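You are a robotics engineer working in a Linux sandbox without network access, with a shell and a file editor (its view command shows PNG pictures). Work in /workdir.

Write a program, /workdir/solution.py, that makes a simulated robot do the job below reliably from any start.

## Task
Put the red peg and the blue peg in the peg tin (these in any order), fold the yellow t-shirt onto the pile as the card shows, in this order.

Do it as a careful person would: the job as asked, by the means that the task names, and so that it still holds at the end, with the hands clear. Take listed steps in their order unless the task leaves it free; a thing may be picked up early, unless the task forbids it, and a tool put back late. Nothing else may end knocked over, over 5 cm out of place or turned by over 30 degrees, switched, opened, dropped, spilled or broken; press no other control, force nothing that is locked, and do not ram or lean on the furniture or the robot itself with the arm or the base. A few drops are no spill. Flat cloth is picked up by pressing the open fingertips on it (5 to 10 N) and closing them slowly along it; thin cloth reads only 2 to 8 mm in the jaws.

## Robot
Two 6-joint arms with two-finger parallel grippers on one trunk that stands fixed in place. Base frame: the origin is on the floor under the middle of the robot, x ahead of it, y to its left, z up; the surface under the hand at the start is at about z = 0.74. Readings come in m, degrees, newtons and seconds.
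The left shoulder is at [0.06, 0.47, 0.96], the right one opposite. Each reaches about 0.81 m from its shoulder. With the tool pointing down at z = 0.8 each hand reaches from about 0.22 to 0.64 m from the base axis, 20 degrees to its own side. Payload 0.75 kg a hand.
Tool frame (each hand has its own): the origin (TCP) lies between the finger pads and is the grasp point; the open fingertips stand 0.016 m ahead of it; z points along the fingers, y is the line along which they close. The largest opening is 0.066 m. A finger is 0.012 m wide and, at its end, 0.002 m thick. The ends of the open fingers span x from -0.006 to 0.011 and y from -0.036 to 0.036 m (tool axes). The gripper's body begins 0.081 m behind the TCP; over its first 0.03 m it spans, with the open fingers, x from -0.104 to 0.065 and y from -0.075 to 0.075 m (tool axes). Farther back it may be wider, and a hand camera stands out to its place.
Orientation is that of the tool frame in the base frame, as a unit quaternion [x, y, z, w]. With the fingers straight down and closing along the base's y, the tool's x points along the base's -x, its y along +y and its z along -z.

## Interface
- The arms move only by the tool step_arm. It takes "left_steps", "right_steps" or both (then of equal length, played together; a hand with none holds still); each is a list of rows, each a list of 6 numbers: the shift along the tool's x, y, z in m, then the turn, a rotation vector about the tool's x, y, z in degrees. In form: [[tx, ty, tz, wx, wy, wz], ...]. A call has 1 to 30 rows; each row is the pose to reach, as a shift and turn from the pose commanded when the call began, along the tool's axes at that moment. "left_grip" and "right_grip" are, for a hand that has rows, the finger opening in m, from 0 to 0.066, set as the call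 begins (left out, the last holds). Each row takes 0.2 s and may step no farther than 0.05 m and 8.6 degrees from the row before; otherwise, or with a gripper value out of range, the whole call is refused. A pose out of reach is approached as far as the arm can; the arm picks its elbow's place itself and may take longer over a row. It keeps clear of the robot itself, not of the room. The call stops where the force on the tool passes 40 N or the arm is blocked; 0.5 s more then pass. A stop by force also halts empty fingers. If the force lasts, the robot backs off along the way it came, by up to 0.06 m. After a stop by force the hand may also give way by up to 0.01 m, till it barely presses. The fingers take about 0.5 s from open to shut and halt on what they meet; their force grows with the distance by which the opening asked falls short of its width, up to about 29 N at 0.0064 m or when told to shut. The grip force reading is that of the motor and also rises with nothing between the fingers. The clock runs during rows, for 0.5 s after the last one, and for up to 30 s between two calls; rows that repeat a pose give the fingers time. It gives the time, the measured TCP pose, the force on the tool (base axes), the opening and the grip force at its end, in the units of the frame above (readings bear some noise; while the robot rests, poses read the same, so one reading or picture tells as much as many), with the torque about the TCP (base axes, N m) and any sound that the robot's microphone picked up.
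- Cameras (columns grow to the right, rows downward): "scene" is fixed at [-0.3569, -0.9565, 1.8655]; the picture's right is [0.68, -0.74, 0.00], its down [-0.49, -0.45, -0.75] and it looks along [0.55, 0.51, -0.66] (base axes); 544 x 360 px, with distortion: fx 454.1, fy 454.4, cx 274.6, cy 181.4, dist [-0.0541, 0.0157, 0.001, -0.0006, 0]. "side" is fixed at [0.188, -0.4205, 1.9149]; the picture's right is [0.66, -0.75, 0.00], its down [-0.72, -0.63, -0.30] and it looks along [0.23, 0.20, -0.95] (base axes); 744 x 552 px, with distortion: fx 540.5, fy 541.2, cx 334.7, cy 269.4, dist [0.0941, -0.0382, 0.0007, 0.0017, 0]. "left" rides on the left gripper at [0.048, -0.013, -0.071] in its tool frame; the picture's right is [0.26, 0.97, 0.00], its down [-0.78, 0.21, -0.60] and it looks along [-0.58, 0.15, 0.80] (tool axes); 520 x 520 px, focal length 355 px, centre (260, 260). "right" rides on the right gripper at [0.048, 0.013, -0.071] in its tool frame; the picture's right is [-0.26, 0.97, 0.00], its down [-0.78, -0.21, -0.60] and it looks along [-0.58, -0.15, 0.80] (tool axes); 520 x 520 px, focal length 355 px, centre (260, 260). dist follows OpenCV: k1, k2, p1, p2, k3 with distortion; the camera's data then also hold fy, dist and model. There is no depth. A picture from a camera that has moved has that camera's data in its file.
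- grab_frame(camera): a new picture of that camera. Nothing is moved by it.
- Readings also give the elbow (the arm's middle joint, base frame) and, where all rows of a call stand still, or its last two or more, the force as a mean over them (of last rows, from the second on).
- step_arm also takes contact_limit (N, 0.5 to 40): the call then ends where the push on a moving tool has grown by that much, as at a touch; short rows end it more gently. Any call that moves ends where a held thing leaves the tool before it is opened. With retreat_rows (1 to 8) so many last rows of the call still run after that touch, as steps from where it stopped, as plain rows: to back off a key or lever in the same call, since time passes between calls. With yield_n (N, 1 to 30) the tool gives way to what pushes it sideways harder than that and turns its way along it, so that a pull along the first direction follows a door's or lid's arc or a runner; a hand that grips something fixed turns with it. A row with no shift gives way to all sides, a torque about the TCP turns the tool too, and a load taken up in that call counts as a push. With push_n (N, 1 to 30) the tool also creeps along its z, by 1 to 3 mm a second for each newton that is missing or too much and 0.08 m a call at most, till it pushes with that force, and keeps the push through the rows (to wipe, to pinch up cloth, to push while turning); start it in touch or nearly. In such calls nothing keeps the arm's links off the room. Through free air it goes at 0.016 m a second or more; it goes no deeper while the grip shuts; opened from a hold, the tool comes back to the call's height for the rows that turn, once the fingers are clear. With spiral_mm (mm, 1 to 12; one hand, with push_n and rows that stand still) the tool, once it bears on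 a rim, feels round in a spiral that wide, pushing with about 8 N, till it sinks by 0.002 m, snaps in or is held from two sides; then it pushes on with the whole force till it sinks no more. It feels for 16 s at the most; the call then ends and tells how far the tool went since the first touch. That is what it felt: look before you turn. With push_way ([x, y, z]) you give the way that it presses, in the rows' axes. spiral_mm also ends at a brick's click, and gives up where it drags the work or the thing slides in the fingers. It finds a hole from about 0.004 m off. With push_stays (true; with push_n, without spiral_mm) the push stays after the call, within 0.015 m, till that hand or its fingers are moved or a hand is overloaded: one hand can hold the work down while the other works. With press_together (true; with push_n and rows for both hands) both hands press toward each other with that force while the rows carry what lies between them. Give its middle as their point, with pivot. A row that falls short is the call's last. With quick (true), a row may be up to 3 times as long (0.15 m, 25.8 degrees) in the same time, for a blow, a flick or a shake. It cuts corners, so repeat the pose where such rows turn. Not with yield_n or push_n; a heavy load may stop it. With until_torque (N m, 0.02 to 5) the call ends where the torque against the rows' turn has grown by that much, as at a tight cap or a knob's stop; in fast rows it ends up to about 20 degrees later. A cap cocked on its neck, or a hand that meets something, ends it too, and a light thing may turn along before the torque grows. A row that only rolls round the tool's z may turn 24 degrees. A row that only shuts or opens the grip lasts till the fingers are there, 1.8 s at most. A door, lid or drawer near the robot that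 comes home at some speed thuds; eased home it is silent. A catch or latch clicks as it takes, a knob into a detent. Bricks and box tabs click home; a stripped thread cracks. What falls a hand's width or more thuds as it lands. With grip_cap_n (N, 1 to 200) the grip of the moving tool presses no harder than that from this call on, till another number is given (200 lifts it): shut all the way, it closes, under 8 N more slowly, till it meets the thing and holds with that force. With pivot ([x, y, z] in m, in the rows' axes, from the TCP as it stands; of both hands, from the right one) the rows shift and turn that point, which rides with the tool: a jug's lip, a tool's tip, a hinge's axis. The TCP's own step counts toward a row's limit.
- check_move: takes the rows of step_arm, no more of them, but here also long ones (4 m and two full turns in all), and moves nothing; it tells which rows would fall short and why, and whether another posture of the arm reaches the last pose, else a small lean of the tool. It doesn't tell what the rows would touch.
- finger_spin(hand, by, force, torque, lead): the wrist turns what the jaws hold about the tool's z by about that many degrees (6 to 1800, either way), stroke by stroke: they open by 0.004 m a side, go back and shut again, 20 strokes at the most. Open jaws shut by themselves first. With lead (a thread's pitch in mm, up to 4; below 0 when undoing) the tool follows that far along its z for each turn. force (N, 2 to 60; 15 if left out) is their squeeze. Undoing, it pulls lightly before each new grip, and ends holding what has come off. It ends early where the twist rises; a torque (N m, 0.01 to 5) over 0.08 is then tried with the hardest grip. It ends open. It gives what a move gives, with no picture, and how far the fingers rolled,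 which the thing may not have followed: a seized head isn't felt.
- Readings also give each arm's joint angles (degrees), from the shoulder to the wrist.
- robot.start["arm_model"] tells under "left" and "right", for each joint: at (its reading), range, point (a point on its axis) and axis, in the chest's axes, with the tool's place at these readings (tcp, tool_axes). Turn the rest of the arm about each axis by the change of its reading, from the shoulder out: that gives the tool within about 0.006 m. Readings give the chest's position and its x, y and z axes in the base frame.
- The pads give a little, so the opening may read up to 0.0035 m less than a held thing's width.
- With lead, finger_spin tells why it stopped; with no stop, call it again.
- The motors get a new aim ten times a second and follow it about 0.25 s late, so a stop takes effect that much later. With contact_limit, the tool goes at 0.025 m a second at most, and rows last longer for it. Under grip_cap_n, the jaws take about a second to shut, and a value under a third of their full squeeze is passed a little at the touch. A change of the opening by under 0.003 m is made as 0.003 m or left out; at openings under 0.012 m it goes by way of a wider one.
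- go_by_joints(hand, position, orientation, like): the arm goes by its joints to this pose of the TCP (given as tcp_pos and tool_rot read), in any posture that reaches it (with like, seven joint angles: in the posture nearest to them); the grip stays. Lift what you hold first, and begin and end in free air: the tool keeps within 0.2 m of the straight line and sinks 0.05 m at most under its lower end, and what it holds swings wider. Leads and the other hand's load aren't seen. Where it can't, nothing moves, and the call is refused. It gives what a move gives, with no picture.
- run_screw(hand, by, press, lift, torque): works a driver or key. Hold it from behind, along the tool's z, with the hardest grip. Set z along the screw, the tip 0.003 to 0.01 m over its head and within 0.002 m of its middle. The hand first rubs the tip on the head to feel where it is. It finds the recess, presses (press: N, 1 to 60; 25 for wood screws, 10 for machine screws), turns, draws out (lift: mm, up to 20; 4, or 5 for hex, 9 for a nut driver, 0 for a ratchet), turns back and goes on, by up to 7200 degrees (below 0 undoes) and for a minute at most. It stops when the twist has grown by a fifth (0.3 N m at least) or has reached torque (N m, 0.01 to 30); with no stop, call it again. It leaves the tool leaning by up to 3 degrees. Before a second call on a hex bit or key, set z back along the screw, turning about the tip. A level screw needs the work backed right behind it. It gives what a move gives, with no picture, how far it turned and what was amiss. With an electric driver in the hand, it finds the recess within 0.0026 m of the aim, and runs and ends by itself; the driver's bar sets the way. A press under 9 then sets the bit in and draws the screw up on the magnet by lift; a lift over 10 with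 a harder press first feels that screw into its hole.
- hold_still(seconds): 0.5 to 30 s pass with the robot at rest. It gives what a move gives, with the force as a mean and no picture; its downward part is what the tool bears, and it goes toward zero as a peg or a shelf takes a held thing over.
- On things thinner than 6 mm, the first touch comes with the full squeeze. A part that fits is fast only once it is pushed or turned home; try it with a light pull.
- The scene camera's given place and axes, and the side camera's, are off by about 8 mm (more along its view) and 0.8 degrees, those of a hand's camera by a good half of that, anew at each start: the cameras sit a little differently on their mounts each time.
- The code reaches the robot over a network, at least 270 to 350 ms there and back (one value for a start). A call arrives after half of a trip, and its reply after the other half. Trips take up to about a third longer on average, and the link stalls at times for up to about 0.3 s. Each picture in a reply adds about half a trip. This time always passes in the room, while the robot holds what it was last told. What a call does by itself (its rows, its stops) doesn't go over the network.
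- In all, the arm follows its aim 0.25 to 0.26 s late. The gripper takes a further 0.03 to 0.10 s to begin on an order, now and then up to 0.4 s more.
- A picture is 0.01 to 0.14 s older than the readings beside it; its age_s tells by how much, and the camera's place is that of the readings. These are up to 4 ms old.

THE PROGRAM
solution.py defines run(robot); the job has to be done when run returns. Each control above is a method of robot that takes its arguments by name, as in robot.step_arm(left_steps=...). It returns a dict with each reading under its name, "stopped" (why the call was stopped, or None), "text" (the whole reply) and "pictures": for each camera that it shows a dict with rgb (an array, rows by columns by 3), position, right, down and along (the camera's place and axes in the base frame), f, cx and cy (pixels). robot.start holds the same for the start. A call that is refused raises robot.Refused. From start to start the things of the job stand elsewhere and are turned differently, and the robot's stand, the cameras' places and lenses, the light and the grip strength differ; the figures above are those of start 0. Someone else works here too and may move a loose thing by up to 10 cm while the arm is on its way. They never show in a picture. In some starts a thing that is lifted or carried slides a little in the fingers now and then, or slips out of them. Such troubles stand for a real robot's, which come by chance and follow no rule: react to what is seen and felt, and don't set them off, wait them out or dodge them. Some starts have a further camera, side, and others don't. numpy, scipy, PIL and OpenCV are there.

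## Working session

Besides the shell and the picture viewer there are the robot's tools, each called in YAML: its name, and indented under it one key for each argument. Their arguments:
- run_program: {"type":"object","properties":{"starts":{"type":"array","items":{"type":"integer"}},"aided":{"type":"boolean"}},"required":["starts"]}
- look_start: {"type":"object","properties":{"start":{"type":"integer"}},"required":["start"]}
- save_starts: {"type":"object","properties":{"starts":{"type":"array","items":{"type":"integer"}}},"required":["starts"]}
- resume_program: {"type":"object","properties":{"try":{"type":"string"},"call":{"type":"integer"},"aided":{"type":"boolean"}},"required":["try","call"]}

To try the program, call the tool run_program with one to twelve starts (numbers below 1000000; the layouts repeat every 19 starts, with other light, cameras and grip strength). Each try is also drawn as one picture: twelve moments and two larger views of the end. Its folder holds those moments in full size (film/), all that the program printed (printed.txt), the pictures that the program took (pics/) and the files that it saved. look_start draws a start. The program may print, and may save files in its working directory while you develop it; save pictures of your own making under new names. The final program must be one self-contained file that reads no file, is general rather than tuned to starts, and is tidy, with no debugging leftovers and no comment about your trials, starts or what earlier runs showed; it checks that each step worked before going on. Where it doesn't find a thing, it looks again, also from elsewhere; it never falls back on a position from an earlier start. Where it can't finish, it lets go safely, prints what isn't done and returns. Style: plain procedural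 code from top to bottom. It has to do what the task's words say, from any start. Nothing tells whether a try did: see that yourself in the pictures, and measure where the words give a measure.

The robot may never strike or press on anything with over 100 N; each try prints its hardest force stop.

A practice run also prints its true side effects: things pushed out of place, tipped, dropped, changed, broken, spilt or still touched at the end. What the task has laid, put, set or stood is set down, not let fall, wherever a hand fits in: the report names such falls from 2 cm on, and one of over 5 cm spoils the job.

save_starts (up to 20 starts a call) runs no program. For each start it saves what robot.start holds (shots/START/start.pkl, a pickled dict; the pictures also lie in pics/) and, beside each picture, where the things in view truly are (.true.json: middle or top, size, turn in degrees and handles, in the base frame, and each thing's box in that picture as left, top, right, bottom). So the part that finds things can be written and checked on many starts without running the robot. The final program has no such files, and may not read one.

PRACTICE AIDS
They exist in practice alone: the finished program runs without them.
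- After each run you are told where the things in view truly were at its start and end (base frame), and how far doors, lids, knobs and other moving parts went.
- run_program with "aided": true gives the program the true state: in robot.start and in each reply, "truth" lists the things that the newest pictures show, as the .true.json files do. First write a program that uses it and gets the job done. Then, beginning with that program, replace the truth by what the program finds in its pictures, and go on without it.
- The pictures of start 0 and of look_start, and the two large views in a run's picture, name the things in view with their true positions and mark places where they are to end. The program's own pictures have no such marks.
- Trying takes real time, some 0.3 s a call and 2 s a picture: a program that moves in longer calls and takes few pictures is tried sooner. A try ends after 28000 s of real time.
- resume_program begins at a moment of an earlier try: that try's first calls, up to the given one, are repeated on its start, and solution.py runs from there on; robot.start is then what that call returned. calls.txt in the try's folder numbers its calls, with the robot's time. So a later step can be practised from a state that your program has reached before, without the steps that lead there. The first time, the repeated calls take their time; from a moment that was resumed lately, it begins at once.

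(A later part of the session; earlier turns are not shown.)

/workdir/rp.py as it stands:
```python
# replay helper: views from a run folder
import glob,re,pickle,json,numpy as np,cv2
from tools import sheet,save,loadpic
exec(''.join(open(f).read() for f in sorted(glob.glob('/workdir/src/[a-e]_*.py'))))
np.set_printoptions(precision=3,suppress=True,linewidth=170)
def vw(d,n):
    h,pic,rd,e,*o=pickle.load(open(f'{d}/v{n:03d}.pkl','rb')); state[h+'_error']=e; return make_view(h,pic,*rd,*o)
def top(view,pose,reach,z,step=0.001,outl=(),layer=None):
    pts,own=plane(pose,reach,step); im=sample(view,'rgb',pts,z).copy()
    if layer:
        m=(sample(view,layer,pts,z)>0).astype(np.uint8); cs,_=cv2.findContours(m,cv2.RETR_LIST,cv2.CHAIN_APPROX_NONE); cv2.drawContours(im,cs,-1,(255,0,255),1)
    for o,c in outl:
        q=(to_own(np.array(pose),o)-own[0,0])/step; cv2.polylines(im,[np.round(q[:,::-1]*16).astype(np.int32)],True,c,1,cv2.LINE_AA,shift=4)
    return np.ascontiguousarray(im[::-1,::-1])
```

```bash
cd /workdir && cat src/a_head.py src/b_see.py
```

```text
"""Puts two pegs in their tin, then folds a t-shirt onto a pile.

The left hand does the pegs and the right hand the shirt.  Everything is found with the hand
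cameras: first from above, then from close by just before the fingers touch it.
"""
from itertools import product

import cv2
import numpy as np
from scipy.optimize import least_squares
from scipy.spatial.transform import Rotation

TABLE = 0.74
UP = np.array([0.0, 0.0, 1.0])
OPEN = 0.066
TIP = 0.016                                     # the fingertips stand this far ahead of the TCP
SHOULDER = {"left": np.array([0.06, 0.47, 0.96]), "right": np.array([0.06, -0.47, 0.96])}
MIRROR = {"left": -1, "right": 1}

# Outlines in each thing's own frame.  For garments the first axis runs from hem to collar.
HALF_SHIRT = [(0.0, 0.168), (0.262, 0.168), (0.249, 0.21), (0.342, 0.262), (0.415, 0.14),
              (0.435, 0.075), (0.45, 0.06), (0.435, 0.0)]
SHIRT = np.array(HALF_SHIRT + [(u, -v) for u, v in HALF_SHIRT[-2::-1]])
NECK = np.array([0.44, 0.06])                   # the left end of the collar
SLEEVE_GRIP = np.array([0.317, 0.209])          # the place pinched on the left sleeve
SLEEVE_ANGLE = 27.3
HALF_FOLDED = [(-0.108, 0.0), (-0.105, 0.075), (-0.093, 0.085), (0.0, 0.089), (0.093, 0.089), (0.098, 0.064),
               (0.11, 0.052), (0.098, 0.02)]
FOLDED = np.array(HALF_FOLDED + [(u, -v) for u, v in HALF_FOLDED[:0:-1]])
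HALF_TIN = [(0.07, 0.029), (0.064, 0.035), (-0.064, 0.035), (-0.07, 0.029)]
TIN = np.array(HALF_TIN + [(-u, -v) for u, v in HALF_TIN])
TIN_RIM = TABLE + 0.035
PEG_TOP = TABLE + 0.016
PILE_TOP = TABLE + 0.042

FOCAL, CENTRE = 355.0, np.array([260, 260])     # of the hand cameras, in pixels
# The open fingers in the right hand's picture, tip corner first; the left hand's is its mirror image.
FINGERS = [np.array([(141, 222), (155, 248), (103, 580), (-60, 580), (-60, 326)]),
           np.array([(378, 165), (381, 198), (580, 560), (580, 179)])]

state = {}


# ---------------------------------------------------------------- plane geometry

def unit(angle):
    return np.array([np.cos(np.radians(angle)), np.sin(np.radians(angle))])


def wrap(angle, period=360.0):
    return (angle + period / 2) % period - period / 2


def bearing(vector):
    return float(np.degrees(np.arctan2(vector[1], vector[0])))


def to_base(pose, points):
    """Base x, y of points given in the frame of a pose (x, y, heading)."""
    return np.asarray(pose[:2]) + np.asarray(points, float) @ np.array([unit(pose[2]), unit(pose[2] + 90)])


def to_own(pose, points):
    return (np.asarray(points, float)[..., :2] - pose[:2]) @ np.array([unit(pose[2]), unit(pose[2] + 90)]).T


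def turned(pose, point, angle):
    """A pose turned about a point of its own frame."""
    return np.array([*(to_base(pose, point) - to_base((0, 0, pose[2] + angle), point)), pose[2] + angle])


def at_height(xy, z):
    return np.array([xy[0], xy[1], z])


def on(pose, u, v, height=0.0):
    """The base point over a place given in a pose's frame."""
    return at_height(to_base(pose, (u, v)), TABLE + height)


def way(heading):
    return at_height(unit(heading), 0)


# ---------------------------------------------------------------- pictures

def finger_outlines(hand):
    return [f if hand == "right" else f * [-1, 1] + [519, 0] for f in FINGERS]


def locate_fingers(hand, grey):
    """Finds the dark, open fingertips in all pictures so far, and from them how the camera sits on its mount."""
    state.setdefault(hand + "_greys", []).append(grey)
    mean = cv2.copyMakeBorder(np.mean(state[hand + "_greys"], 0), 20, 20, 20, 20, cv2.BORDER_REPLICATE)
    outlines, rows, moved = [], [], []
    for outline, depth in zip(finger_outlines(hand), (0.1012, 0.0912)):
        col, row = outline[0] + 20
        shape = cv2.fillPoly(np.zeros((121, 121), np.float32), [(outline - outline[0] + 60).astype(np.int32)], 1)
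        edge = cv2.GaussianBlur(shape, (0, 0), 4) - cv2.GaussianBlur(shape, (0, 0), 1)
        match = cv2.matchTemplate(mean[row - 115:row + 116, col - 115:col + 116], edge - edge.mean(), cv2.TM_CCORR)
        _, best, _, place = cv2.minMaxLoc(match)
        if best < 0.1 * np.abs(edge).sum():
            return
        shift = np.array(place) - 55
        outlines.append(outline + shift)
        x, y = (outlines[-1][0] - CENTRE) / FOCAL
        rows += [(-1, 0, x), (0, -1, y)]
        moved += list(shift * depth / FOCAL)
    state[hand + "_fingers"] = outlines
    state[hand + "_mount"] = np.linalg.lstsq(np.array(rows), np.array(moved), rcond=None)[0]


def wrist_error(hand, position, orientation):
    """The turn from the tool's orientation as it is read to the true one."""
    along = orientation[:, 2]
    across = at_height(unit(bearing(position - 0.2 * along - SHOULDER[hand]) + 90), 0)
    turn = np.radians(state.get(hand + "_error", np.zeros(3))) @ np.array([across, np.cross(across, along), along])
    return Rotation.from_rotvec(turn).as_matrix()


def hulls(mask):
    """A mask with each of its larger patches filled out to its convex hull."""
    closed = cv2.morphologyEx(mask.astype(np.uint8), cv2.MORPH_CLOSE, np.ones((5, 5)))
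    filled = np.zeros_like(closed)
    for contour in cv2.findContours(closed, cv2.RETR_EXTERNAL, cv2.CHAIN_APPROX_NONE)[0]:
        if len(contour) > 100:
            cv2.fillConvexPoly(filled, cv2.convexHull(contour), 1)
    return filled > 0


def make_view(hand, picture, position, orientation, is_open=True):
    """A picture with its camera's data and a layer for each colour: 1 where it is, -1 where not, 0 where hidden."""
    view = {"hand": hand, "tool": (position, orientation), "f": picture["f"], "centre": np.array([picture["cx"], picture["cy"]]),
            "axes": np.array([picture["right"], picture["down"], picture["along"]], float),
            "position": np.array(picture["position"], float), "rgb": picture["rgb"]}
    red, green, blue = cv2.split(cv2.GaussianBlur(picture["rgb"].astype(np.float32), (0, 0), 1.0) + 4)
    view["grey"] = np.log(red + green + blue)
    free = np.ones(picture["rgb"].shape[:2], np.uint8)
    if is_open:
        locate_fingers(hand, view["grey"])
        for outline in state.get(hand + "_fingers", finger_outlines(hand)):
            cv2.fillPoly(free, [outline.astype(np.int32)], 0)
        free = cv2.erode(free, np.ones((17, 17) if hand + "_fingers" in state else (61, 61), np.uint8))
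    warm, gold = np.log(red / green), np.log(green / blue)
    lit = np.maximum(np.maximum(red, green), blue) > 30
    yellow, glare = gold - 0.7 * warm, green > 180                          # colours are paler in glare
    wood = max(np.median(np.append(yellow[(green > 120) & (gold > 0.17) & (yellow < 0.33)], 0.2)), 0.12)
    view["free"] = free.astype(np.float32)
    for name, mask in (("yellow", lit & (warm > -0.02) & np.where(glare, yellow > 0.1 + 1.5 * wood, (yellow > 0.4) & (gold > 0.5))),
                       ("red", lit & (warm > 0.55) & (warm - gold > 0.4)),
                       ("blue", lit & (warm + gold < -0.08) & (gold < 0)),
                       ("cool", lit & (warm + gold < 0.15)),
                       ("green", hulls((free > 0) & (green > 20) & (warm < 0.05) & (red < 190) & (gold > 0) & (gold < 0.6)
                                       & (gold - warm > 0.09)))):
        view[name] = np.where(mask, 1, -1).astype(np.float32) * view["free"]
    return view


def sample(view, layer, points, z):
    """A layer of the picture at base points x, y on the height z; 0 where it doesn't show them."""
    tcp, turn = view["tool"][0], wrist_error(view["hand"], *view["tool"])
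    points = np.concatenate([points, np.full(points.shape[:-1] + (1,), z)], -1)
    rays = ((points - tcp) @ turn + tcp - view["position"]) @ view["axes"].T - state.get(view["hand"] + "_mount", 0)
    pixels = (view["centre"] - 0.5 + view["f"] * rays[..., :2] / np.maximum(rays[..., 2:], 1e-3)).astype(np.float32)
    return cv2.remap(view[layer], np.clip(pixels, -9, 9999), None, cv2.INTER_LINEAR)


def plane(pose, reach, step):
    """A grid of base points around a pose, along its axes, and the same in its own frame."""
    reach = np.broadcast_to(reach, 2)
    own = np.stack(np.meshgrid(*[np.arange(-round(r / step), round(r / step) + 1) * step for r in reach],
                               indexing="ij"), -1)
    return to_base(pose, own), own


def search_outline(view, layer, outline, z, guess, shift, turns, step, left_of=-1.0):
    """Best pose of an outline within `shift` of a guess, turned by one of `turns`.

    Only its part left of `left_of` counts.  Also gives how well the picture agrees with it (-1 to 1)
    and the share of it that the picture shows.
    """
    margin = 0.02
    half = np.round((np.abs(outline).max(0) + margin) / step).astype(int)
    inside = np.zeros(2 * half + 1, np.uint8)
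    cv2.fillPoly(inside, [np.round((outline / step + half)[:, ::-1] * 16).astype(np.int32)], 1, shift=4)
    around = cv2.distanceTransform(1 - inside, cv2.DIST_L2, 3) < margin / step
    shape = np.where(inside > 0, 1, -1.0 * around).astype(np.float32)
    shape[:, (np.arange(shape.shape[1]) - half[1]) * step < left_of] = 0
    best = None
    for heading in guess[2] + np.array(turns, float):
        points, _ = plane((guess[0], guess[1], heading), (half + round(shift / step)) * step, step)
        seen = sample(view, layer, points, z)
        agree = cv2.matchTemplate(seen, shape, cv2.TM_CCORR)
        shown = cv2.matchTemplate(np.abs(seen), np.abs(shape), cv2.TM_CCORR)
        _, score, _, (col, row) = cv2.minMaxLoc(agree - (0.5 if shift > 0.05 else 0.9) * shown)
        if best is None or score > best[0]:
            best = (score, np.array([*points[row + half[0], col + half[1]], heading]), agree[row, col], shown[row, col])
    return best[1], best[2] / max(best[3], 1), best[3] / np.abs(shape).sum()


def fit_outline(views, layer, outline, z, pose, left_of=-1.0, freedom=1, wrists=([],)):
    """Pulls an outline from a nearby pose onto the edges in the views.

    `freedom` tells which of x, y and heading may change.
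    With first guesses `wrists`, the wrist's error (pitch, side, roll) is fitted along with it and kept.
    """
    edge = np.concatenate([np.linspace(a, b, int(np.linalg.norm(b - a) / 0.004) + 2)[:-1]
                           for a, b in zip(outline, np.roll(outline, -1, 0))])
    edge = edge[edge[:, 1] > left_of]
    for view in views:
        mask = (view[layer] > 0).astype(np.uint8)
        view["distance"] = cv2.distanceTransform(mask, cv2.DIST_L2, 5) - cv2.distanceTransform(1 - mask, cv2.DIST_L2, 5)
        view["clear"] = cv2.erode(view["free"], np.ones((9, 9)), borderValue=0)

    def posed(values):
        if len(values) > 3:
            state[views[0]["hand"] + "_error"] = values[3:]
        return pose + values[:3] * [0.01, 0.01, 1] * freedom

    def misfit(values):
        points = to_base(posed(values), edge)[None]
        return np.concatenate([sample(v, "distance", points, z)[0] * (sample(v, "clear", points, z)[0] > 0.99)
                               * (v["position"][2] - z) / 0.4 for v in views] + [0.3 * values])

    def slopes(values):
        return np.stack([misfit(values + d) - misfit(values - d) for d in 0.1 * np.eye(len(values))], 1) / 0.2

    fits = []
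    for wrist in wrists:
        rough = least_squares(misfit, np.append(np.zeros(3), wrist), slopes, loss="cauchy", f_scale=8, max_nfev=30)
        fits.append(least_squares(misfit, rough.x, slopes, loss="cauchy", f_scale=2, max_nfev=30))
    return posed(min(fits, key=lambda fit: fit.cost).x)


def calibrate(views, far, near, layer, outline, z):
    """Finds the wrist's error from an outline that seems to lie at `far` in the first view, from high up,
    and at `near` in the second, from close by.  Gives its true pose.
    """
    hand, high, low = views[0]["hand"], views[0]["tool"][0], views[1]["tool"][0]
    lean = np.degrees((far - near)[:2] / (high[2] - low[2]))
    azimuth = bearing(high - SHOULDER[hand])
    wrist = state.get(hand + "_error", np.zeros(3)) + [lean @ unit(azimuth), lean @ unit(azimuth + 90), 0]
    guesses = [wrist] + [wrist * [0.5, 1, 1] + [0, 0, roll] for roll in (-4, 4)]
    return fit_outline(views, layer, outline, z, near, wrists=guesses)


def blobs(view, layer, z, centre, reach, step=0.002):
    """The connected patches of one colour around a place, as arrays of base points, largest first."""
    points, _ = plane((centre[0], centre[1], 0), reach, step)
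    mask = cv2.morphologyEx((sample(view, layer, points, z) > 0).astype(np.uint8), cv2.MORPH_OPEN, np.ones((3, 3)))
    count, labels = cv2.connectedComponents(mask)
    return sorted((points[labels == k] for k in range(1, count)), key=len, reverse=True)


def find_shirt(view, left_of=-1.0):
    """Pose of the open shirt or of its left part (middle of the hem, heading to the collar), or None."""
    pose = search_outline(view, "yellow", SHIRT, TABLE, (0.3, -0.25, 0), 0.3, range(-40, 41, 5), 0.006, left_of)[0]
    pose, agree, shown = search_outline(view, "yellow", SHIRT, TABLE, pose, 0.05, range(-16, 17, 2), 0.004, left_of)
    return fit_outline([view], "yellow", SHIRT, TABLE + 0.002, pose, left_of) if agree > 0.75 and shown > 0.45 else None


def find_sleeve(view, shirt, side, turns=(0,)):
    """The pose of a shirt whose sleeve would lie as it does in a close view, or None."""
    fits = [search_outline(view, "yellow", SHIRT, TABLE + 0.002, turned(shirt, SLEEVE_GRIP * [1, side], angle), 0.05, [0], 0.002)
            for angle in turns]
    pose, agree, _ = max(fits, key=lambda fit: fit[1])
    return fit_outline([view], "yellow", SHIRT, TABLE + 0.002, pose, freedom=(1, 1, len(turns) > 1)) if agree > 0.8 else None


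def measure_cloth(view, z, guess):
    """The rectangle round the yellow cloth near a pose: its middle and heading, its size, and the cloth's points."""
    view["printed"] = np.maximum(view["yellow"], view["red"])
    patches = blobs(view, "printed", z, guess, 0.32)
    if not patches or len(patches[0]) < 3000:
        return None
    best = None
    for heading in guess[2] + np.arange(-30, 30.1, 0.5):
        low, high = np.percentile(to_own(np.array([0, 0, heading]), patches[0]), (1, 99), axis=0)
        if best is None or np.prod(high - low) < np.prod(best[1]):
            best = np.array([*to_base((0, 0, heading), (low + high) / 2), heading]), high - low
    return best[0], best[1] / 0.98, patches[0]


def edge_offset(view, point, outward, z):
    """How far beyond a point, in the direction `outward`, the yellow cloth ends; None if that doesn't show."""
    points, own = plane((point[0], point[1], outward), (0.045, 0.015), 0.001)
    profile = sample(view, "yellow", points, z).mean(1)
    end = int(np.argmax(np.cumsum(profile)))
    return own[end, 0, 0] if profile[:end].sum() > 5 and profile[end:].sum() < -5 else None


def find_pile(view):
    """Pose of the folded shirt on top of the pile (middle, heading to the collar), or None."""
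    z = PILE_TOP - 0.008
    pose = search_outline(view, "cool", FOLDED, z, (0.45, -0.6, 0), 0.35, range(-90, 90, 6), 0.006)[0]
    turns = [half + turn for half in (0, 180) for turn in range(-6, 7)]
    pose, agree, shown = search_outline(view, "cool", FOLDED, z, pose, 0.02, turns, 0.002)
    pose[2] = wrap(pose[2])
    return fit_outline([view], "cool", FOLDED, z, pose) if agree > 0.7 and shown > 0.5 else None


def find_tin(view, near, reach):
    """Pose of the tin's rim, or None."""
    pose = search_outline(view, "green", TIN, TIN_RIM, (near[0], near[1], 0), reach, range(0, 180, 8), 0.004)[0]
    pose, agree, shown = search_outline(view, "green", TIN, TIN_RIM, pose, 0.012, range(-8, 9), 0.001)
    return fit_outline([view], "green", TIN, TIN_RIM, pose) if agree > 0.6 and shown > 0.45 else None


def find_peg(view, colour, near, reach):
    """Pose of a peg (middle, heading to its head) found by its coloured head and its two legs, or None."""
    z = PEG_TOP - 0.003
    heads = [b for b in blobs(view, colour, z, near, reach, 0.001) if 250 < len(b) < 1500]
    if not heads:
        return None
    head = heads[0]
    middle = head.mean(0)
    axis = bearing(np.linalg.eigh(np.cov(head.T))[1][:, 1])
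    across = np.arange(-12, 13) * 0.001
    legs = np.cos(np.pi * (np.abs(across) - 0.004) / 0.004) * (np.abs(across) < 0.009)
    legs -= legs.mean()
    best = None
    for heading in [axis + half + turn for half in (0, 180) for turn in range(-16, 17, 2)]:
        points, _ = plane((*(middle - 0.043 * unit(heading)), heading), (0.02, 0.015), 0.001)
        shown = sample(view, "free", points, z).min(1) > 0.99
        if shown.sum() > 12:
            profile = np.median(sample(view, "grey", points, z)[shown], 0)
            score = np.correlate(profile, legs).max()
            if best is None or score > best[0]:
                best = (score, heading)
    if best is None or best[0] < 1.0:
        return None
    return np.array([*(middle - 0.027 * unit(best[1])), best[1]])
```

```bash
cd /workdir && cat src/c_move.py src/z_dev.py; cat build.sh; cat var/v12.py
```

```text
# ---------------------------------------------------------------- arms

def facing(heading, tilt=0.0, roll=0.0):
    """Fingers down, closing across the heading; tilt swings their tips toward the heading."""
    return (Rotation.from_euler("ZY", [heading, -tilt], degrees=True).as_matrix() @ np.diag([-1.0, 1, -1])
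            @ Rotation.from_euler("z", roll, degrees=True).as_matrix())


def leaning(orientation, direction, angle):
    """The same orientation with the fingertips swung toward a direction."""
    return Rotation.from_rotvec(np.radians(angle) * at_height(unit(direction - 90), 0)).as_matrix() @ orientation


def between(first, second, share):
    return first @ Rotation.from_rotvec(Rotation.from_matrix(first.T @ second).as_rotvec() * share).as_matrix()


def tips_at(point, orientation):
    """The tool's pose that puts the middle between its fingertips at a point."""
    return np.asarray(point, float) - TIP * orientation[:, 2], orientation


def as_read(hand, position, orientation):
    return position, wrist_error(hand, position, orientation).T @ orientation


def joint_angles(hand, position, orientation):
    """Shoulder, elbow and wrist pitch for a pose as it is read."""
    upper, fore = 0.3059, 0.3
    wrist = position - 0.2 * orientation[:, 2] - SHOULDER[hand]
    radius = np.hypot(wrist[0], wrist[1])
    elbow = np.arccos(np.clip((wrist @ wrist - upper ** 2 - fore ** 2) / (2 * upper * fore), -1, 1))
    shoulder = np.arctan2(radius, wrist[2]) - np.arctan2(fore * np.sin(elbow), upper + fore * np.cos(elbow))
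    forearm = at_height(wrist[:2] / radius * np.sin(shoulder + elbow), np.cos(shoulder + elbow))
    return np.degrees([shoulder, elbow, np.arccos(forearm @ orientation[:, 2])]) + [-11.3, 11.3, 0]


def feasible(hand, position, orientation):
    """Whether the arm reaches a pose with the gripper's body clear of the robot's stand."""
    read = as_read(hand, position, orientation)[1]
    shoulder, elbow, wrist = joint_angles(hand, position, read)
    corners = np.array([(x, y, -0.081) for x in (-0.104, 0.065) for y in (-0.075, 0.075)])
    body = np.concatenate([corners @ orientation.T, corners @ read.T]) + position
    return shoulder < 68 and elbow > 30 and wrist < 122 and bool(np.all((body[:, 0] > 0.175) | (body[:, 2] > 0.92)))


def upright(hand, points, heading, roll=0.0, tilt=0.0):
    """The orientation at a heading, as near to a tilt as may be, with which the fingertips reach all the points."""
    choices = [facing(heading, tilt + change, roll) for change in sorted(range(-20, 91), key=abs)]
    return next((c for c in choices if all(feasible(hand, *tips_at(p, c)) for p in points)), choices[0])


def reading(hand):
    reply = state["reply"]
    return np.array(reply[hand + "_tcp_pos"]), Rotation.from_quat(reply[hand + "_tool_rot"]).as_matrix()


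def aim(hand):
    """The pose last commanded."""
    position, orientation = state[hand]
    return position, wrist_error(hand, position, orientation) @ orientation


def gap(hand):
    return state["reply"][hand + "_finger_gap"]


def holds_peg():
    return 0.008 < gap("left") < 0.022


def move(hand, poses, step=0.045, grip=None, hold=0):
    """Takes the tool through poses, slowly where its joints have far to go.  Tells whether it got there."""
    rows = [state[hand]]
    for pose in poses:
        (p0, r0), (p1, r1) = rows[-1], as_read(hand, *pose)
        shares = np.linspace(0, 1, 21)
        joints = np.array([joint_angles(hand, p0 + (p1 - p0) * s, between(r0, r1, s)) for s in shares])
        least = max(np.linalg.norm(p1 - p0) / step, np.degrees(Rotation.from_matrix(r0.T @ r1).magnitude()) / 8.4) / 20
        cost = np.concatenate([[0], np.cumsum(np.maximum(np.abs(np.diff(joints[:, :2], axis=0)).max(1) / 8, least + 1e-9))])
        count = max(1, int(np.ceil(cost[-1] - 1e-6)))
        rows += [(p0 + (p1 - p0) * s, between(r0, r1, s))
                 for s in np.interp(np.linspace(0, cost[-1], count + 1)[1:], cost, shares)]
    rows = (rows[1:] or rows) + rows[-1:] * hold
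    for first in range(0, len(rows), 30):
        p0, r0 = state[hand]
        order = {hand + "_steps": [[*(r0.T @ (p - p0)).tolist(),
                                    *Rotation.from_matrix(r0.T @ r).as_rotvec(degrees=True).tolist()]
                                   for p, r in rows[first:first + 30]]}
        if grip is not None:
            order[hand + "_grip"] = float(grip)
        reply = state["reply"] = state["robot"].step_arm(**order)
        if reply["stopped"] or "out of reach" in reply["text"]:
            state[hand] = reading(hand)
            return False
        state[hand] = rows[first:first + 30][-1]
    return True


def travel(hand, position, orientation):
    """Goes to a pose by a way that stays well over the table and what is on it.  Empty fingers open."""
    here, turned = aim(hand)
    safe, grip = (TIN_RIM + 0.06, None) if hand == "left" and holds_peg() else (TABLE + 0.12, OPEN)
    stops = []
    if np.linalg.norm((position - here)[:2]) > 0.05 or position[2] > safe + 0.005:
        if here[2] < safe - 0.01:
            stops.append((at_height(here[:2] - 0.02 * unit(bearing(here - SHOULDER[hand])), safe), turned))
        if position[2] < safe - 0.01:
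            stops.append((at_height(position, safe), orientation))
    if not move(hand, stops + [(position, orientation)], grip=grip):
        move(hand, [(position, orientation)], step=0.025, grip=grip)


def lag(hand):
    """How far the tool is short of its command, sideways."""
    return at_height(state[hand][0] - reading(hand)[0], 0)


def softness(position):
    """How far the right hand gives way upward for each newton."""
    return np.sum((position - SHOULDER["right"])[:2] ** 2) / 210


def press(position, orientation, force):
    """Lowers the right hand, coming from just above, till it presses with this force at about this pose.

    Gives the offset from that pose that it is then aiming at.
    """
    move("right", [(position + UP * 0.012, orientation)], step=0.012)
    idle = state["reply"]["right_force"][2]
    offset = 0.7 * lag("right") - UP * 0.6 * force * softness(position)
    for _ in range(8):
        move("right", [(position + offset, orientation)], step=0.006)
        missing = force - max(state["reply"]["right_force"][2] - idle, 0)
        if missing < 2:
            break
        offset = offset - UP * np.clip(missing * softness(position), 0.002, 0.008)
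    return aim("right")[0] - position


def take_picture(hand):
    reply = state["reply"] = {**state["reply"], **state["robot"].grab_frame(camera=hand)}
    return make_view(hand, reply["pictures"][hand], *reading(hand), gap(hand) > OPEN - 0.003)


def look(hand, point, distance, heading=None):
    """Aims the hand's camera at a point, as nearly from above as the arm allows, and takes a picture."""
    heading = bearing(point - SHOULDER[hand]) if heading is None else heading
    offset = np.array([0.048 - 0.44 * distance, (0.013 - 0.115 * distance) * MIRROR[hand], 0.89 * distance - 0.071])
    for tilt in range(-20, 50, 3):
        orientation = facing(heading, tilt)
        if feasible(hand, point - orientation @ offset, orientation):
            break
    travel(hand, point - orientation @ offset, orientation)
    return take_picture(hand)


def hover(hand, point, orientation, height=0.06):
    """Holds the open fingertips over a point and takes a picture."""
    travel(hand, *tips_at(point + UP * height, orientation))
    return take_picture(hand)


# ---- development hooks
import os, re, time, pickle
np.set_printoptions(precision=4, suppress=True, linewidth=200)
K = int(re.search(r'start(\d+)', os.getcwd()).group(1)) if 'start' in os.getcwd() else 0
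def log(*a):
    with open('log.txt', 'a') as f: print(*a, file=f)
def _short(x):
    if isinstance(x, dict): return 'view'
    if isinstance(x, (tuple, list)): return '(' + ','.join(_short(y) for y in x) + ')' if len(x) < 6 else '[..]'
    if isinstance(x, np.ndarray): return str(x.round(3)) if x.size <= 3 else '#'
    return f'{x:.4f}' if isinstance(x, float) else str(x)
def _trace(name):
    f = globals()[name]
    def g(*a, **k):
        r = f(*a, **k); log(f"{state['reply']['time']:.1f} #{state.get('calls',0)} {name}{_short(a)} -> {_short(r)}"); return r
    globals()[name] = g
_move = move
def move(hand, poses, **k):
    r = _move(hand, poses, **k); y = state['reply']; p = reading(hand)[0]
    log(f"      mv t={y['time']:.1f} #{state.get('calls',0)} p={p} d={((p-state[hand][0])*1000).round().astype(int)} F={y[hand+'_force']} gap={gap(hand)}", '' if r else 'STOP ' + str(y['stopped']) + ' '.join(l for l in y['text'].split('\n') if 'out of reach' in l), [l for l in y['text'].split('\n') if 'sound' in l.lower() or 'heard' in l] or '')
    return r
def dump(view, pose, reach, z, tag, outl=()):
    pts, own = plane(pose, reach, 0.001); im = sample(view, 'rgb', pts, z).copy()
    for o, c in outl:
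        q = (to_own(np.array(pose), o) - own[0, 0]) / 0.001; cv2.polylines(im, [np.round(q[:, ::-1] * 16).astype(np.int32)], True, c, 1, cv2.LINE_AA, shift=4)
    state['n'] = state.get('n', 0) + 1; cv2.imwrite(f"o{state['n']:02d}_{tag}.png", im[::-1, ::-1, ::-1])
_mc = measure_cloth
def measure_cloth(view, z, guess):
    r = _mc(view, z, guess)
    if r is not None:
        box = to_base(r[0], np.array([(1, 1), (1, -1), (-1, -1), (-1, 1)]) * r[1] / 2)
        if z > PILE_TOP:
            dump(view, guess, (0.17, 0.15), z, 'final', [(box, (255, 0, 0)), (to_base(guess, FOLDED), (0, 0, 255))]); log('FINAL', (to_own(guess, r[0]) * 1000).round(), round(r[0][2] - guess[2], 1), (r[1] * 1000).round(), round(len(r[2]) * 4e-6 / np.prod(r[1]), 3))
        elif r[1][0] > 0.33: dump(view, r[0], (0.25, 0.15), z, 'strip', [(box, (255, 0, 0))])
        else: dump(view, r[0], (0.17, 0.15), z, 'packet', [(box, (255, 0, 0))])
    return r
_fs = find_shirt
def find_shirt(view, left_of=-1.0):
    r = _fs(view, left_of)
    if left_of > -1 and r is not None: dump(view, (*to_base(r, (0.22, 0.06)), r[2]), (0.25, 0.22), TABLE + .003, 'half', [(to_base(r, SHIRT), (255, 0, 0))])
    return r
_fsl = find_sleeve
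def find_sleeve(view, shirt, side, *a):
    r = _fsl(view, shirt, side, *a)
    if a: dump(view, (*to_base(shirt, (0.3, 0.19 * side)), shirt[2]), (0.11, 0.11), TABLE + .003, 'sl' + 'RxL'[side + 1], [(to_base(shirt, SHIRT), (255, 0, 0))] + ([] if r is None else [(to_base(r, SHIRT), (0, 0, 255))]))
    return r
_cal = calibrate
def calibrate(views, *a):
    r = _cal(views, *a); log('ERR', views[0]['hand'], state[views[0]['hand'] + '_error']); return r
_cl = calibrate_left
def calibrate_left(s):
    _cl(s); log('ERR left', state['left_error'])
for _n in 'lower_to find_tin find_peg in_tin carry_peg calibrate gather find_shirt find_sleeve find_pile fold_corner fold_sleeve press slide measure_cloth edge_offset pinch_edge fold_hem_up turn_onto_pile'.split(): _trace(_n)
class _Count:
    def __init__(s, r): s.r = r; s.start = r.start; s.Refused = r.Refused
    def step_arm(s, **k): state['calls'] = state.get('calls', 0) + 1; return s.r.step_arm(**k)
    def grab_frame(s, **k):
        state['calls'] = state.get('calls', 0) + 1; r = s.r.grab_frame(**k)
        if 'truth' in r: pickle.dump(r['truth'], open(f"t{state['calls']:03d}.pkl", 'wb'))
        return r
_tp = take_picture
def take_picture(hand):
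    v = _tp(hand); y = state['reply']
    pickle.dump((hand, y['pictures'][hand], reading(hand), state.get(hand + '_error', np.zeros(3)), gap(hand) > OPEN - 0.003), open(f"v{state['calls']:03d}.pkl", 'wb')); return v
_run = run
def run(robot):
    if 'variant' in globals(): variant()
    _run(_Count(robot))
#!/bin/bash
# build.sh [variant file] : dev build;  build.sh final : clean build
cd /workdir
if [ "$1" = final ]; then cat src/[a-e]_*.py > solution.py; else cat src/[a-e]_*.py src/z_dev.py $1 > solution.py; fi
python3 -c "import ast;ast.parse(open('solution.py').read())" && wc -l solution.py

def variant():
    n = K // 19 % 2
    OPT.update(pu=(0.008, 0.016)[n])
    log('VARIANT', n, OPT)
```

```bash
cd /workdir && cat src/e_shirt.py; ls runs/026* | head -30
```

```text
# ---------------------------------------------------------------- shirt

OPT = dict(hv=0.004, cvl=0.022, rise=None, knots=[(0.04, 0.025, 3), (0.2, 0.07, -12), (0.4, 0.125, -25), (0.6, 0.145, -25), (0.8, 0.125, -20), (0.93, 0.08, -10), (1, 0.03, 0)], via=[(0.115, 0.145, 1), (0.02, 0.12, 1), (-0.04, 0.092, 1)], F=0.086, cv=0.022, hem_end=0.315, ht=7, hw=0.066, hf=0.8, hh=0.19, dist=0.27, h=0.15, over=0.10, a1=18, P=0, P2=0, follow=0.7, extra=0.012, du=0.0, pu=0.0, lead=0.19)


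def arc(start, end, first, last, rise, count):
    """Fingertip poses along a half ellipse from one point to another."""
    shares = np.linspace(0, 1, count + 1)[1:]
    return [tips_at(start + (end - start) * (1 - np.cos(np.pi * s)) / 2 + UP * rise * np.sin(np.pi * s),
                    between(first, last, (1 - np.cos(np.pi * s)) / 2)) for s in shares]


def holds_cloth():
    return gap("right") > 0.0012


def carry(path, step):
    """Takes the pinched cloth along a path, going on more slowly after a stop.  Tells whether it is still held."""
    for _ in range(3):
        if move("right", path, step=step):
            break
        nearest = int(np.argmin([np.linalg.norm(position - reading("right")[0]) for position, _ in path]))
        path, step = path[min(nearest + 1, len(path) - 1):], 0.6 * step
    return holds_cloth()


def let_go(shift, opening):
    """Opens the right hand a little and brushes the fingers off the cloth."""
    position, orientation = aim("right")
    move("right", [(position, orientation), (position + shift, orientation)], step=0.011, grip=opening)
    position, orientation = aim("right")
    move("right", [(position + UP * 0.05, orientation)], step=0.03)


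def survey(pose, u, distance):
    return look("right", on(pose, u, 0), distance, pose[2] + 8)


def close_edge(edge, outward, orientation, z):
    """Looks at an edge of the cloth from just over it and gives where it really is."""
    view = hover("right", edge - 0.015 * way(outward), orientation, 0.065)
    offset = edge_offset(view, edge, outward, z)
    return edge if offset is None else edge + offset * way(outward)


def pinch_edge(edge, inward, orientation, opening, follow, stages):
    """With one finger on the table just outside an edge and one on the cloth, scoops up all its layers.

    While the fingers close, the hand follows the inner one by this share.  Gives the point where they meet.
    """
    across = orientation[:, 1] * -np.sign(orientation[:, 1] @ inward)

    def outer_tip(width):
        return edge + inward * ((opening - width) * -(across @ inward) * follow - 0.008)

    def stance(width, offset):
        return tips_at(outer_tip(width) - across * width / 2 + offset, orientation)

    move("right", [stance(opening, UP * 0.03)], grip=opening)
    offset = press(*stance(opening, 0), 5.5)
    for width in stages:
        move("right", [stance(width, offset)], step=0.02, grip=width)
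        offset = offset + UP * softness(edge) * max(state["reply"]["right_force"][2] - 15, 0)
    move("right", [stance(0.006, offset)], step=0.02, grip=0.0, hold=2)
    return outer_tip(0.006)


def pinch_flat(grip, inward, orientation):
    """Lays the open fingertips astride a flat edge, sweeps the outer one in to `grip` and pinches there."""
    position = tips_at(grip - 0.02 * inward, orientation)[0]
    move("right", [(position + UP * 0.03, orientation)], grip=0.04)
    offset = press(position, orientation, 6)
    move("right", [(position + offset + 0.02 * inward, orientation)], step=0.007, hold=1)
    move("right", [], grip=0.0, hold=3)
    if not holds_cloth():
        let_go(UP * 0.02, 0.04)
        return False
    return True


def slide(pose, goal, u, v, height):
    """Lays the open fingertips on the cloth at (u, v) and slides it over the table from one pose to another."""
    start, end = on(pose, u, v, height), on(goal, u, v, height)
    first, last = upright("right", [start, start + UP * 0.05], pose[2]), upright("right", [end], goal[2])
    travel("right", *tips_at(start + UP * 0.045, first))
    move("right", [tips_at(start, first)], step=0.012)
    end = end + 0.008 * (end - start) / max(np.linalg.norm(end - start), 0.02)
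    move("right", [tips_at(end, last)], step=0.02, hold=1)
    move("right", [tips_at(end + UP * 0.045, last)], step=0.025)


def over_sleeve(shirt, side):
    """A close view of a sleeve.  side: 1 left, -1 right."""
    heading = shirt[2] + SLEEVE_ANGLE * side
    point = on(shirt, *SLEEVE_GRIP * [1, side]) + 0.02 * way(heading + 90 * side) - 0.03 * way(heading)
    return hover("right", point, upright("right", [point + UP * 0.1], heading), 0.1)


def locate_shirt():
    """Finds the open shirt, and calibrates the right wrist on it."""
    for spot in ((0.42, -0.25), (0.45, -0.1), (0.45, -0.4), (0.55, -0.25)):
        shirt = find_shirt(look("right", at_height(spot, TABLE), 0.5, 12))
        if shirt is None:
            continue
        close = over_sleeve(shirt, -1)
        near = find_sleeve(close, shirt, -1)
        if near is None:
            continue
        left = look("right", on(near, 0.26, 0.19), 0.3)
        above = survey(near, 0.2, 0.48)
        far = find_shirt(above)
        if far is not None:
            return calibrate([above, close, left], far, near, "yellow", SHIRT, TABLE + 0.002)
    return None


def locate_pile():
    """Finds the pile from above, then from nearer."""
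    for spot in ((0.44, -0.66), (0.44, -0.52), (0.5, -0.8), (0.58, -0.6)):
        pile = find_pile(look("right", at_height(spot, TABLE), 0.42))
        if pile is not None:
            pile = find_pile(look("right", at_height(pile, PILE_TOP), 0.3, pile[2] + 5))
        if pile is not None:
            return pile
    return None


def fold_corner(shirt, side):
    """Takes a corner of the hem to just beyond the shirt's middle."""
    inward = way(shirt[2] - 90 * side)
    edge = on(shirt, 0.035, 0.167 * side)
    first = upright("right", [edge + UP * z + inward * d for z in (-0.01, 0.06) for d in (0, 0.03)], shirt[2])
    for _ in range(3):
        grip = close_edge(edge, shirt[2] + 90 * side, first, TABLE + 0.002) + 0.025 * inward
        if pinch_flat(grip, inward, first):
            end = grip + (0.167 - 0.05 + (OPT["cv"] if side < 0 else OPT["cvl"])) * inward + UP * 0.015
            held = carry(arc(grip + UP * 0.006, end, first, upright("right", [end + 0.03 * inward], shirt[2]), 0.03, 6), 0.02)
            let_go(0.03 * inward + UP * 0.004, 0.02)
            return held
    return False


def fold_sleeve(shirt, side):
    """Lays a sleeve, which has swung toward the hem with its corner, on the shirt's middle."""
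    seen = turned(shirt, NECK * [1, side], 17 * side)
    for _ in range(3):
        found = find_sleeve(over_sleeve(seen, side), seen, side, range(-18, 19, 3))
        if found is None:
            continue
        seen = found
        heading = seen[2] + SLEEVE_ANGLE * side
        grip, inward = on(seen, *SLEEVE_GRIP * [1, side]), way(heading - 90 * side)
        first = upright("right", [grip - UP * 0.015 - inward * d for d in (0, 0.02)], heading)
        if pinch_flat(grip, inward, first):
            reach = SLEEVE_GRIP[1] - OPT["F"]
            end = on(shirt, SLEEVE_GRIP[0] - 0.005, (OPT["F"] - reach + 0.02) * side, 0.017)
            beyond, brush = end + 0.008 * way(shirt[2]) + UP * 0.007, 0.03 * way(shirt[2] - 90 * side) + UP * 0.004
            last = upright("right", [beyond, end + brush], shirt[2] - SLEEVE_ANGLE * side)
            held = carry(arc(grip + UP * 0.008, beyond, first, last, 0.4 * reach, 8) + [tips_at(end, last)], 0.02)
            let_go(brush, 0.02)
            return held
    return False


def working_place(shirt, pile):
    """Where the half folded shirt should lie so that its left sleeve and its hem are within reach."""
    goal = shirt.copy()
    corners = to_base(pile, FOLDED)
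    while (np.linalg.norm(to_base(goal, (0.28, 0.175)) - SHOULDER["right"][:2]) > 0.675
           and to_own(goal, corners)[:, 1].max() < -0.15):
        goal[1] -= 0.005
    return goal


def gather(strip, u, amount):
    """Draws the hem toward the collar by pushing up a loose pleat, while the front finger holds the cloth at u."""
    front, along = on(strip, u, 0, 0.004), way(strip[2])
    orientation = upright("right", [front - 0.04 * along], strip[2], -90)
    travel("right", *tips_at(front - along * OPEN / 2 + UP * 0.04, orientation))
    offset = press(*tips_at(front - along * OPEN / 2, orientation), 5.5)
    for width in (OPEN - amount / 2, OPEN - amount):
        move("right", [tips_at(front - along * width / 2 + offset, orientation)], step=0.02, grip=width)
    move("right", [tips_at(front - along * width / 2 + UP * 0.05, orientation)], step=0.02)


def close_hem(hem, heading):
    over = upright("right", [hem + 0.015 * way(heading) + UP * 0.065], heading, -90)
    return close_edge(hem, heading + 180, over, TABLE + 0.004)


def fold_hem_up(strip, length):
    """Pinches the hem's middle and rolls it forward, low over the shirt, to the shoulders."""
    hem, along = on(strip, -length / 2, OPT["hv"], 0.001), way(strip[2])
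    end = on(strip, OPT["hem_end"] + 0.025 - length / 2, OPT["hv"] + 0.005, 0.001)
    pleat = -0.045 + 0.5 * (0.28 - hem[0])
    for limit in (0.272, 0.26, 0.25):
        if hem[0] > limit:
            break
        gather(strip, pleat, min(0.284 - hem[0], 0.045))
        hem, pleat = close_hem(hem + along * min(0.275 - hem[0], 0.035), strip[2]), pleat - 0.03
    for _ in range(3):
        hem = close_hem(hem, strip[2])
        first = upright("right", [hem + (OPEN / 2 - 0.017) * along], strip[2], -90, OPT["ht"])
        log("HEMTILT", round(np.degrees(np.arcsin(first[:, 2] @ along))), hem[0].round(3))
        grip = pinch_edge(hem, along, first, OPEN, OPT["hf"], OPEN * np.array([0.8, 0.6, 0.4, 0.25]))
        if gap("right") > 0.002:
            break
        let_go(UP * 0.02, 0.05)
    else:
        return False

    def stop(share, height, tilt):
        point = grip + (end - (grip - hem) - grip) * share + UP * height
        return tips_at(point, upright("right", [point, point + 0.03 * along], strip[2], -90, tilt))

    held = carry([stop(*knot) for knot in OPT["knots"][:3]], 0.03)
    log("HEMGAP", gap("right"))
    end = end - along * np.clip(18 * (gap("right") - 0.007), 0, 0.04)       # a thick pinch holds more of the length
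    held = held and carry([stop(*knot) for knot in OPT["knots"][3:]], 0.03)
    beyond = end - (grip - hem) + 0.05 * along + UP * 0.032
    last = upright("right", [beyond, beyond + UP * 0.05], strip[2], -90)
    move("right", [aim("right"), tips_at(beyond, last)], step=0.011, grip=0.025)
    move("right", [tips_at(beyond + UP * 0.05, last)], step=0.03)
    return held


def comb(packet, height):
    """Draws the open fingertips just over the folded shirt toward its collar, to lay flat what stands up."""
    points = [on(packet, u, 0, height + z) for u, z in ((-0.11, 0.045), (-0.08, 0.022), (-0.05, 0.008), (-0.02, 0.0),
                                                         (0.015, 0.0), (0.055, 0.0), (0.1, 0.0), (0.115, 0.04))]
    orientation = upright("right", points, packet[2])
    travel("right", *tips_at(points[0], orientation))
    for point in points[1:]:
        trail = state["right"][0] - reading("right")[0]
        move("right", [tips_at(point + trail, orientation)], step=0.015)


def turning_place(pile, table_edge):
    """Where the folded shirt should lie before it is turned over: square with the pile, on its left."""
    goal = np.array([*to_base(pile, (0, OPT["dist"])), pile[2]])
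    goal[0] += max(0.0, table_edge - to_base(goal, FOLDED)[:, 0].min())
    return goal


def turning_path(packet, width, depth, pile, tilt, slant):
    """Tool poses that stand the folded shirt up on its right edge and draw it, turned over, onto the pile."""
    span = width - depth
    stops = [(packet, -width / 2 + span * (1 - share), 0.005 + OPT["h"] * height, -20 + (20 + min(slant, 20)) * share)
             for share, height in ((0, 0), (0.08, 0.17), (0.35, 0.5), (0.7, 0.82), (1, 1))]
    stops += [(pile, v, z, slant * share) for v, z, share in OPT["via"]]
    edge = -width / 2 - OPT["extra"] + 0.0005 * (18 - slant)
    stops += [(pile, edge + depth, 0.06, slant), (pile, edge - 0.015, 0.07, slant)]
    return [tips_at(on(pose, OPT["pu"] + OPT["du"] * (pose is pile), v, z), leaning(facing(pose[2], tilt), pose[2] + 90, lean)) for pose, v, z, lean in stops]


def turn_onto_pile(packet, width, pile):
    """Pinches the folded shirt's left edge, swings it up and over, and lays it down across the pile."""
    for tilt, slant in sorted(((t, s) for t in range(0, 34, 3) for s in range(OPT['a1'], -1, -6)), key=lambda pair: 1.5 * pair[0] - pair[1]):
        path = turning_path(packet, width, 0.028, pile, tilt, slant)
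        if all(feasible("right", *pose) for pose in path):
            break
    first, inward = path[0][1], way(packet[2] - 90)
    for _ in range(3):
        edge = close_edge(on(packet, OPT["pu"], width / 2, 0.001), packet[2] + 90, first, TABLE + 0.008)
        grip = pinch_edge(edge, inward, first, OPEN, OPT["follow"], [0.05, 0.035, 0.022])
        if gap("right") > 0.004:
            break
        let_go(UP * 0.02, OPEN)
    else:
        return False
    packet = np.array([*(edge + inward * width / 2 - OPT["pu"] * way(packet[2]))[:2], packet[2]])
    path = turning_path(packet, width, (grip - edge) @ inward, pile, tilt, slant)
    log('TURN', tilt, slant)
    held = carry(path[1:-1], 0.03)
    let_go(path[-1][0] - path[-2][0], 0.035)
    return held


def bring_to(packet, goal):
    """Slides the folded shirt till it lies near a pose.  Gives its pose and size, or None."""
    for attempt in range(4):
        found = measure_cloth(survey(packet, 0, 0.36), TABLE + 0.012, packet)
        if found is None:
            return None
        packet, size, _ = found
        if (np.linalg.norm(goal[:2] - packet[:2]) < 0.03 and abs(goal[2] - packet[2]) < 10) or attempt == 3:
            return packet, size
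        slide(packet, goal, 0, 0, 0.006)
        packet = goal


def fold_shirt():
    """Gives None when the shirt lies folded on the pile, else what is amiss."""
    shirt = locate_shirt()
    if shirt is None:
        return "the t-shirt was not found"
    pile = locate_pile()
    if pile is None:
        return "the pile was not found"
    table_edge = shirt[0] - 0.02

    if not (fold_corner(shirt, -1) and fold_sleeve(shirt, -1)):
        return "the right side could not be folded in"
    for attempt in range(3):
        shirt = find_shirt(look("right", on(shirt, 0.19, 0.05), 0.48, shirt[2] + 8), -0.04)
        if shirt is None:
            return "the t-shirt lost its shape in the first fold"
        goal = working_place(shirt, pile)
        if np.linalg.norm(goal[:2] - shirt[:2]) < 0.018 or attempt == 2:
            break
        for u in (0.33, 0.11):
            slide(shirt, goal, u, -0.04, -0.002)
        shirt = goal
    if not (fold_corner(shirt, 1) and fold_sleeve(shirt, 1)):
        return "the left side could not be folded in"

    strip = np.array([*to_base(shirt, (0.22, 0)), shirt[2]])
    found = measure_cloth(survey(strip, -0.03, 0.48), TABLE + 0.006, strip)
    if found is None:
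        return "the t-shirt was lost from sight"
    strip, size, _ = found
    if not fold_hem_up(strip, size[0]):
        return "the hem could not be held"

    goal = turning_place(pile, table_edge)
    found = bring_to(np.array([*to_base(strip, (0.11, 0)), strip[2]]), goal)
    for height in (0.032, 0.027):
        if found is not None:
            comb(found[0], height)
            found = bring_to(found[0], goal)
    if found is None:
        return "the t-shirt was lost from sight"
    packet, size = found
    pile = find_pile(look("right", at_height(pile, PILE_TOP), 0.3, pile[2] + 5))
    if pile is None:
        pile = locate_pile()
    if not turn_onto_pile(packet, size[1], pile):
        return "the folded t-shirt could not be held"
    found = measure_cloth(look("right", at_height(pile, PILE_TOP), 0.36, pile[2] + 5), PILE_TOP + 0.012, pile)
    return None


def park(hand):
    travel(hand, np.array([0.34, -0.43 * MIRROR[hand], 1.06]), facing(0))


def run(robot):
    state.clear()
    state.update(robot=robot, reply=robot.start)
    for hand in SHOULDER:
        state[hand] = reading(hand)
        if hand in robot.start["pictures"]:
            make_view(hand, robot.start["pictures"][hand], *reading(hand))
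    park("left")
    shirt = locate_shirt()
    park("right")
    if shirt is not None:
        calibrate_left(shirt)
    for colour in put_pegs_in_tin():
        print("Not done: the", colour, "peg is not in the tin.")
    park("left")
    problem = fold_shirt()
    if problem:
        print("Not done:", problem + ".")
runs/026_start1011:
calls.txt
film
film.png
log.txt
o01_slR.png
o02_half.png
o03_slL.png
o04_strip.png
o05_packet.png
o06_packet.png
o07_packet.png
o08_packet.png
o09_final.png
pics
printed.txt
solution.py
t003.pkl
t005.pkl
t007.pkl
t009.pkl
t012.pkl
t014.pkl
t016.pkl
t018.pkl
t020.pkl
t022.pkl
t029.pkl
t031.pkl
t033.pkl
```

```bash
cd /workdir && d=$(ls -d runs/026*/* | head -1); echo $d; ls runs | tail -14; cat sm.sh; cat t15.py
```

```text
runs/026_start1011/calls.txt
025_start956
025_start972
026_start1011
026_start1085
026_start1122
026_start1164
026_start922
026_start925
026_start929
026_start931
026_start951
026_start955
026_start987
026_start995
# sm.sh RUN : one line per try
for d in $(ls -d runs/$1_* | sort -t t -k3 -n); do echo ${d##*start} $(grep -h -E "VARIANT" $d/log.txt | cut -c1-10) $(grep -h -E "^HEMTILT|^TURN|FINAL" $d/log.txt | cut -c1-48) stops $(grep -c STOP $d/log.txt) slides $(grep -c " slide" $d/log.txt); done
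import sys
from rp import *
ims=[]
for a in sys.argv[2:]:
    k,n=a.split(':'); state.clear(); v=vw(f'runs/{sys.argv[1]}_start{k}',int(n)); im=v['rgb'].copy(); cv2.putText(im,a,(2,14),0,0.5,(0,255,0),1); ims.append(im)
while len(ims)%4: ims.append(ims[0]*0)
cv2.imwrite('v/a.png',np.vstack([np.hstack(ims[i:i+4]) for i in range(0,len(ims),4)])[...,::-1])
```

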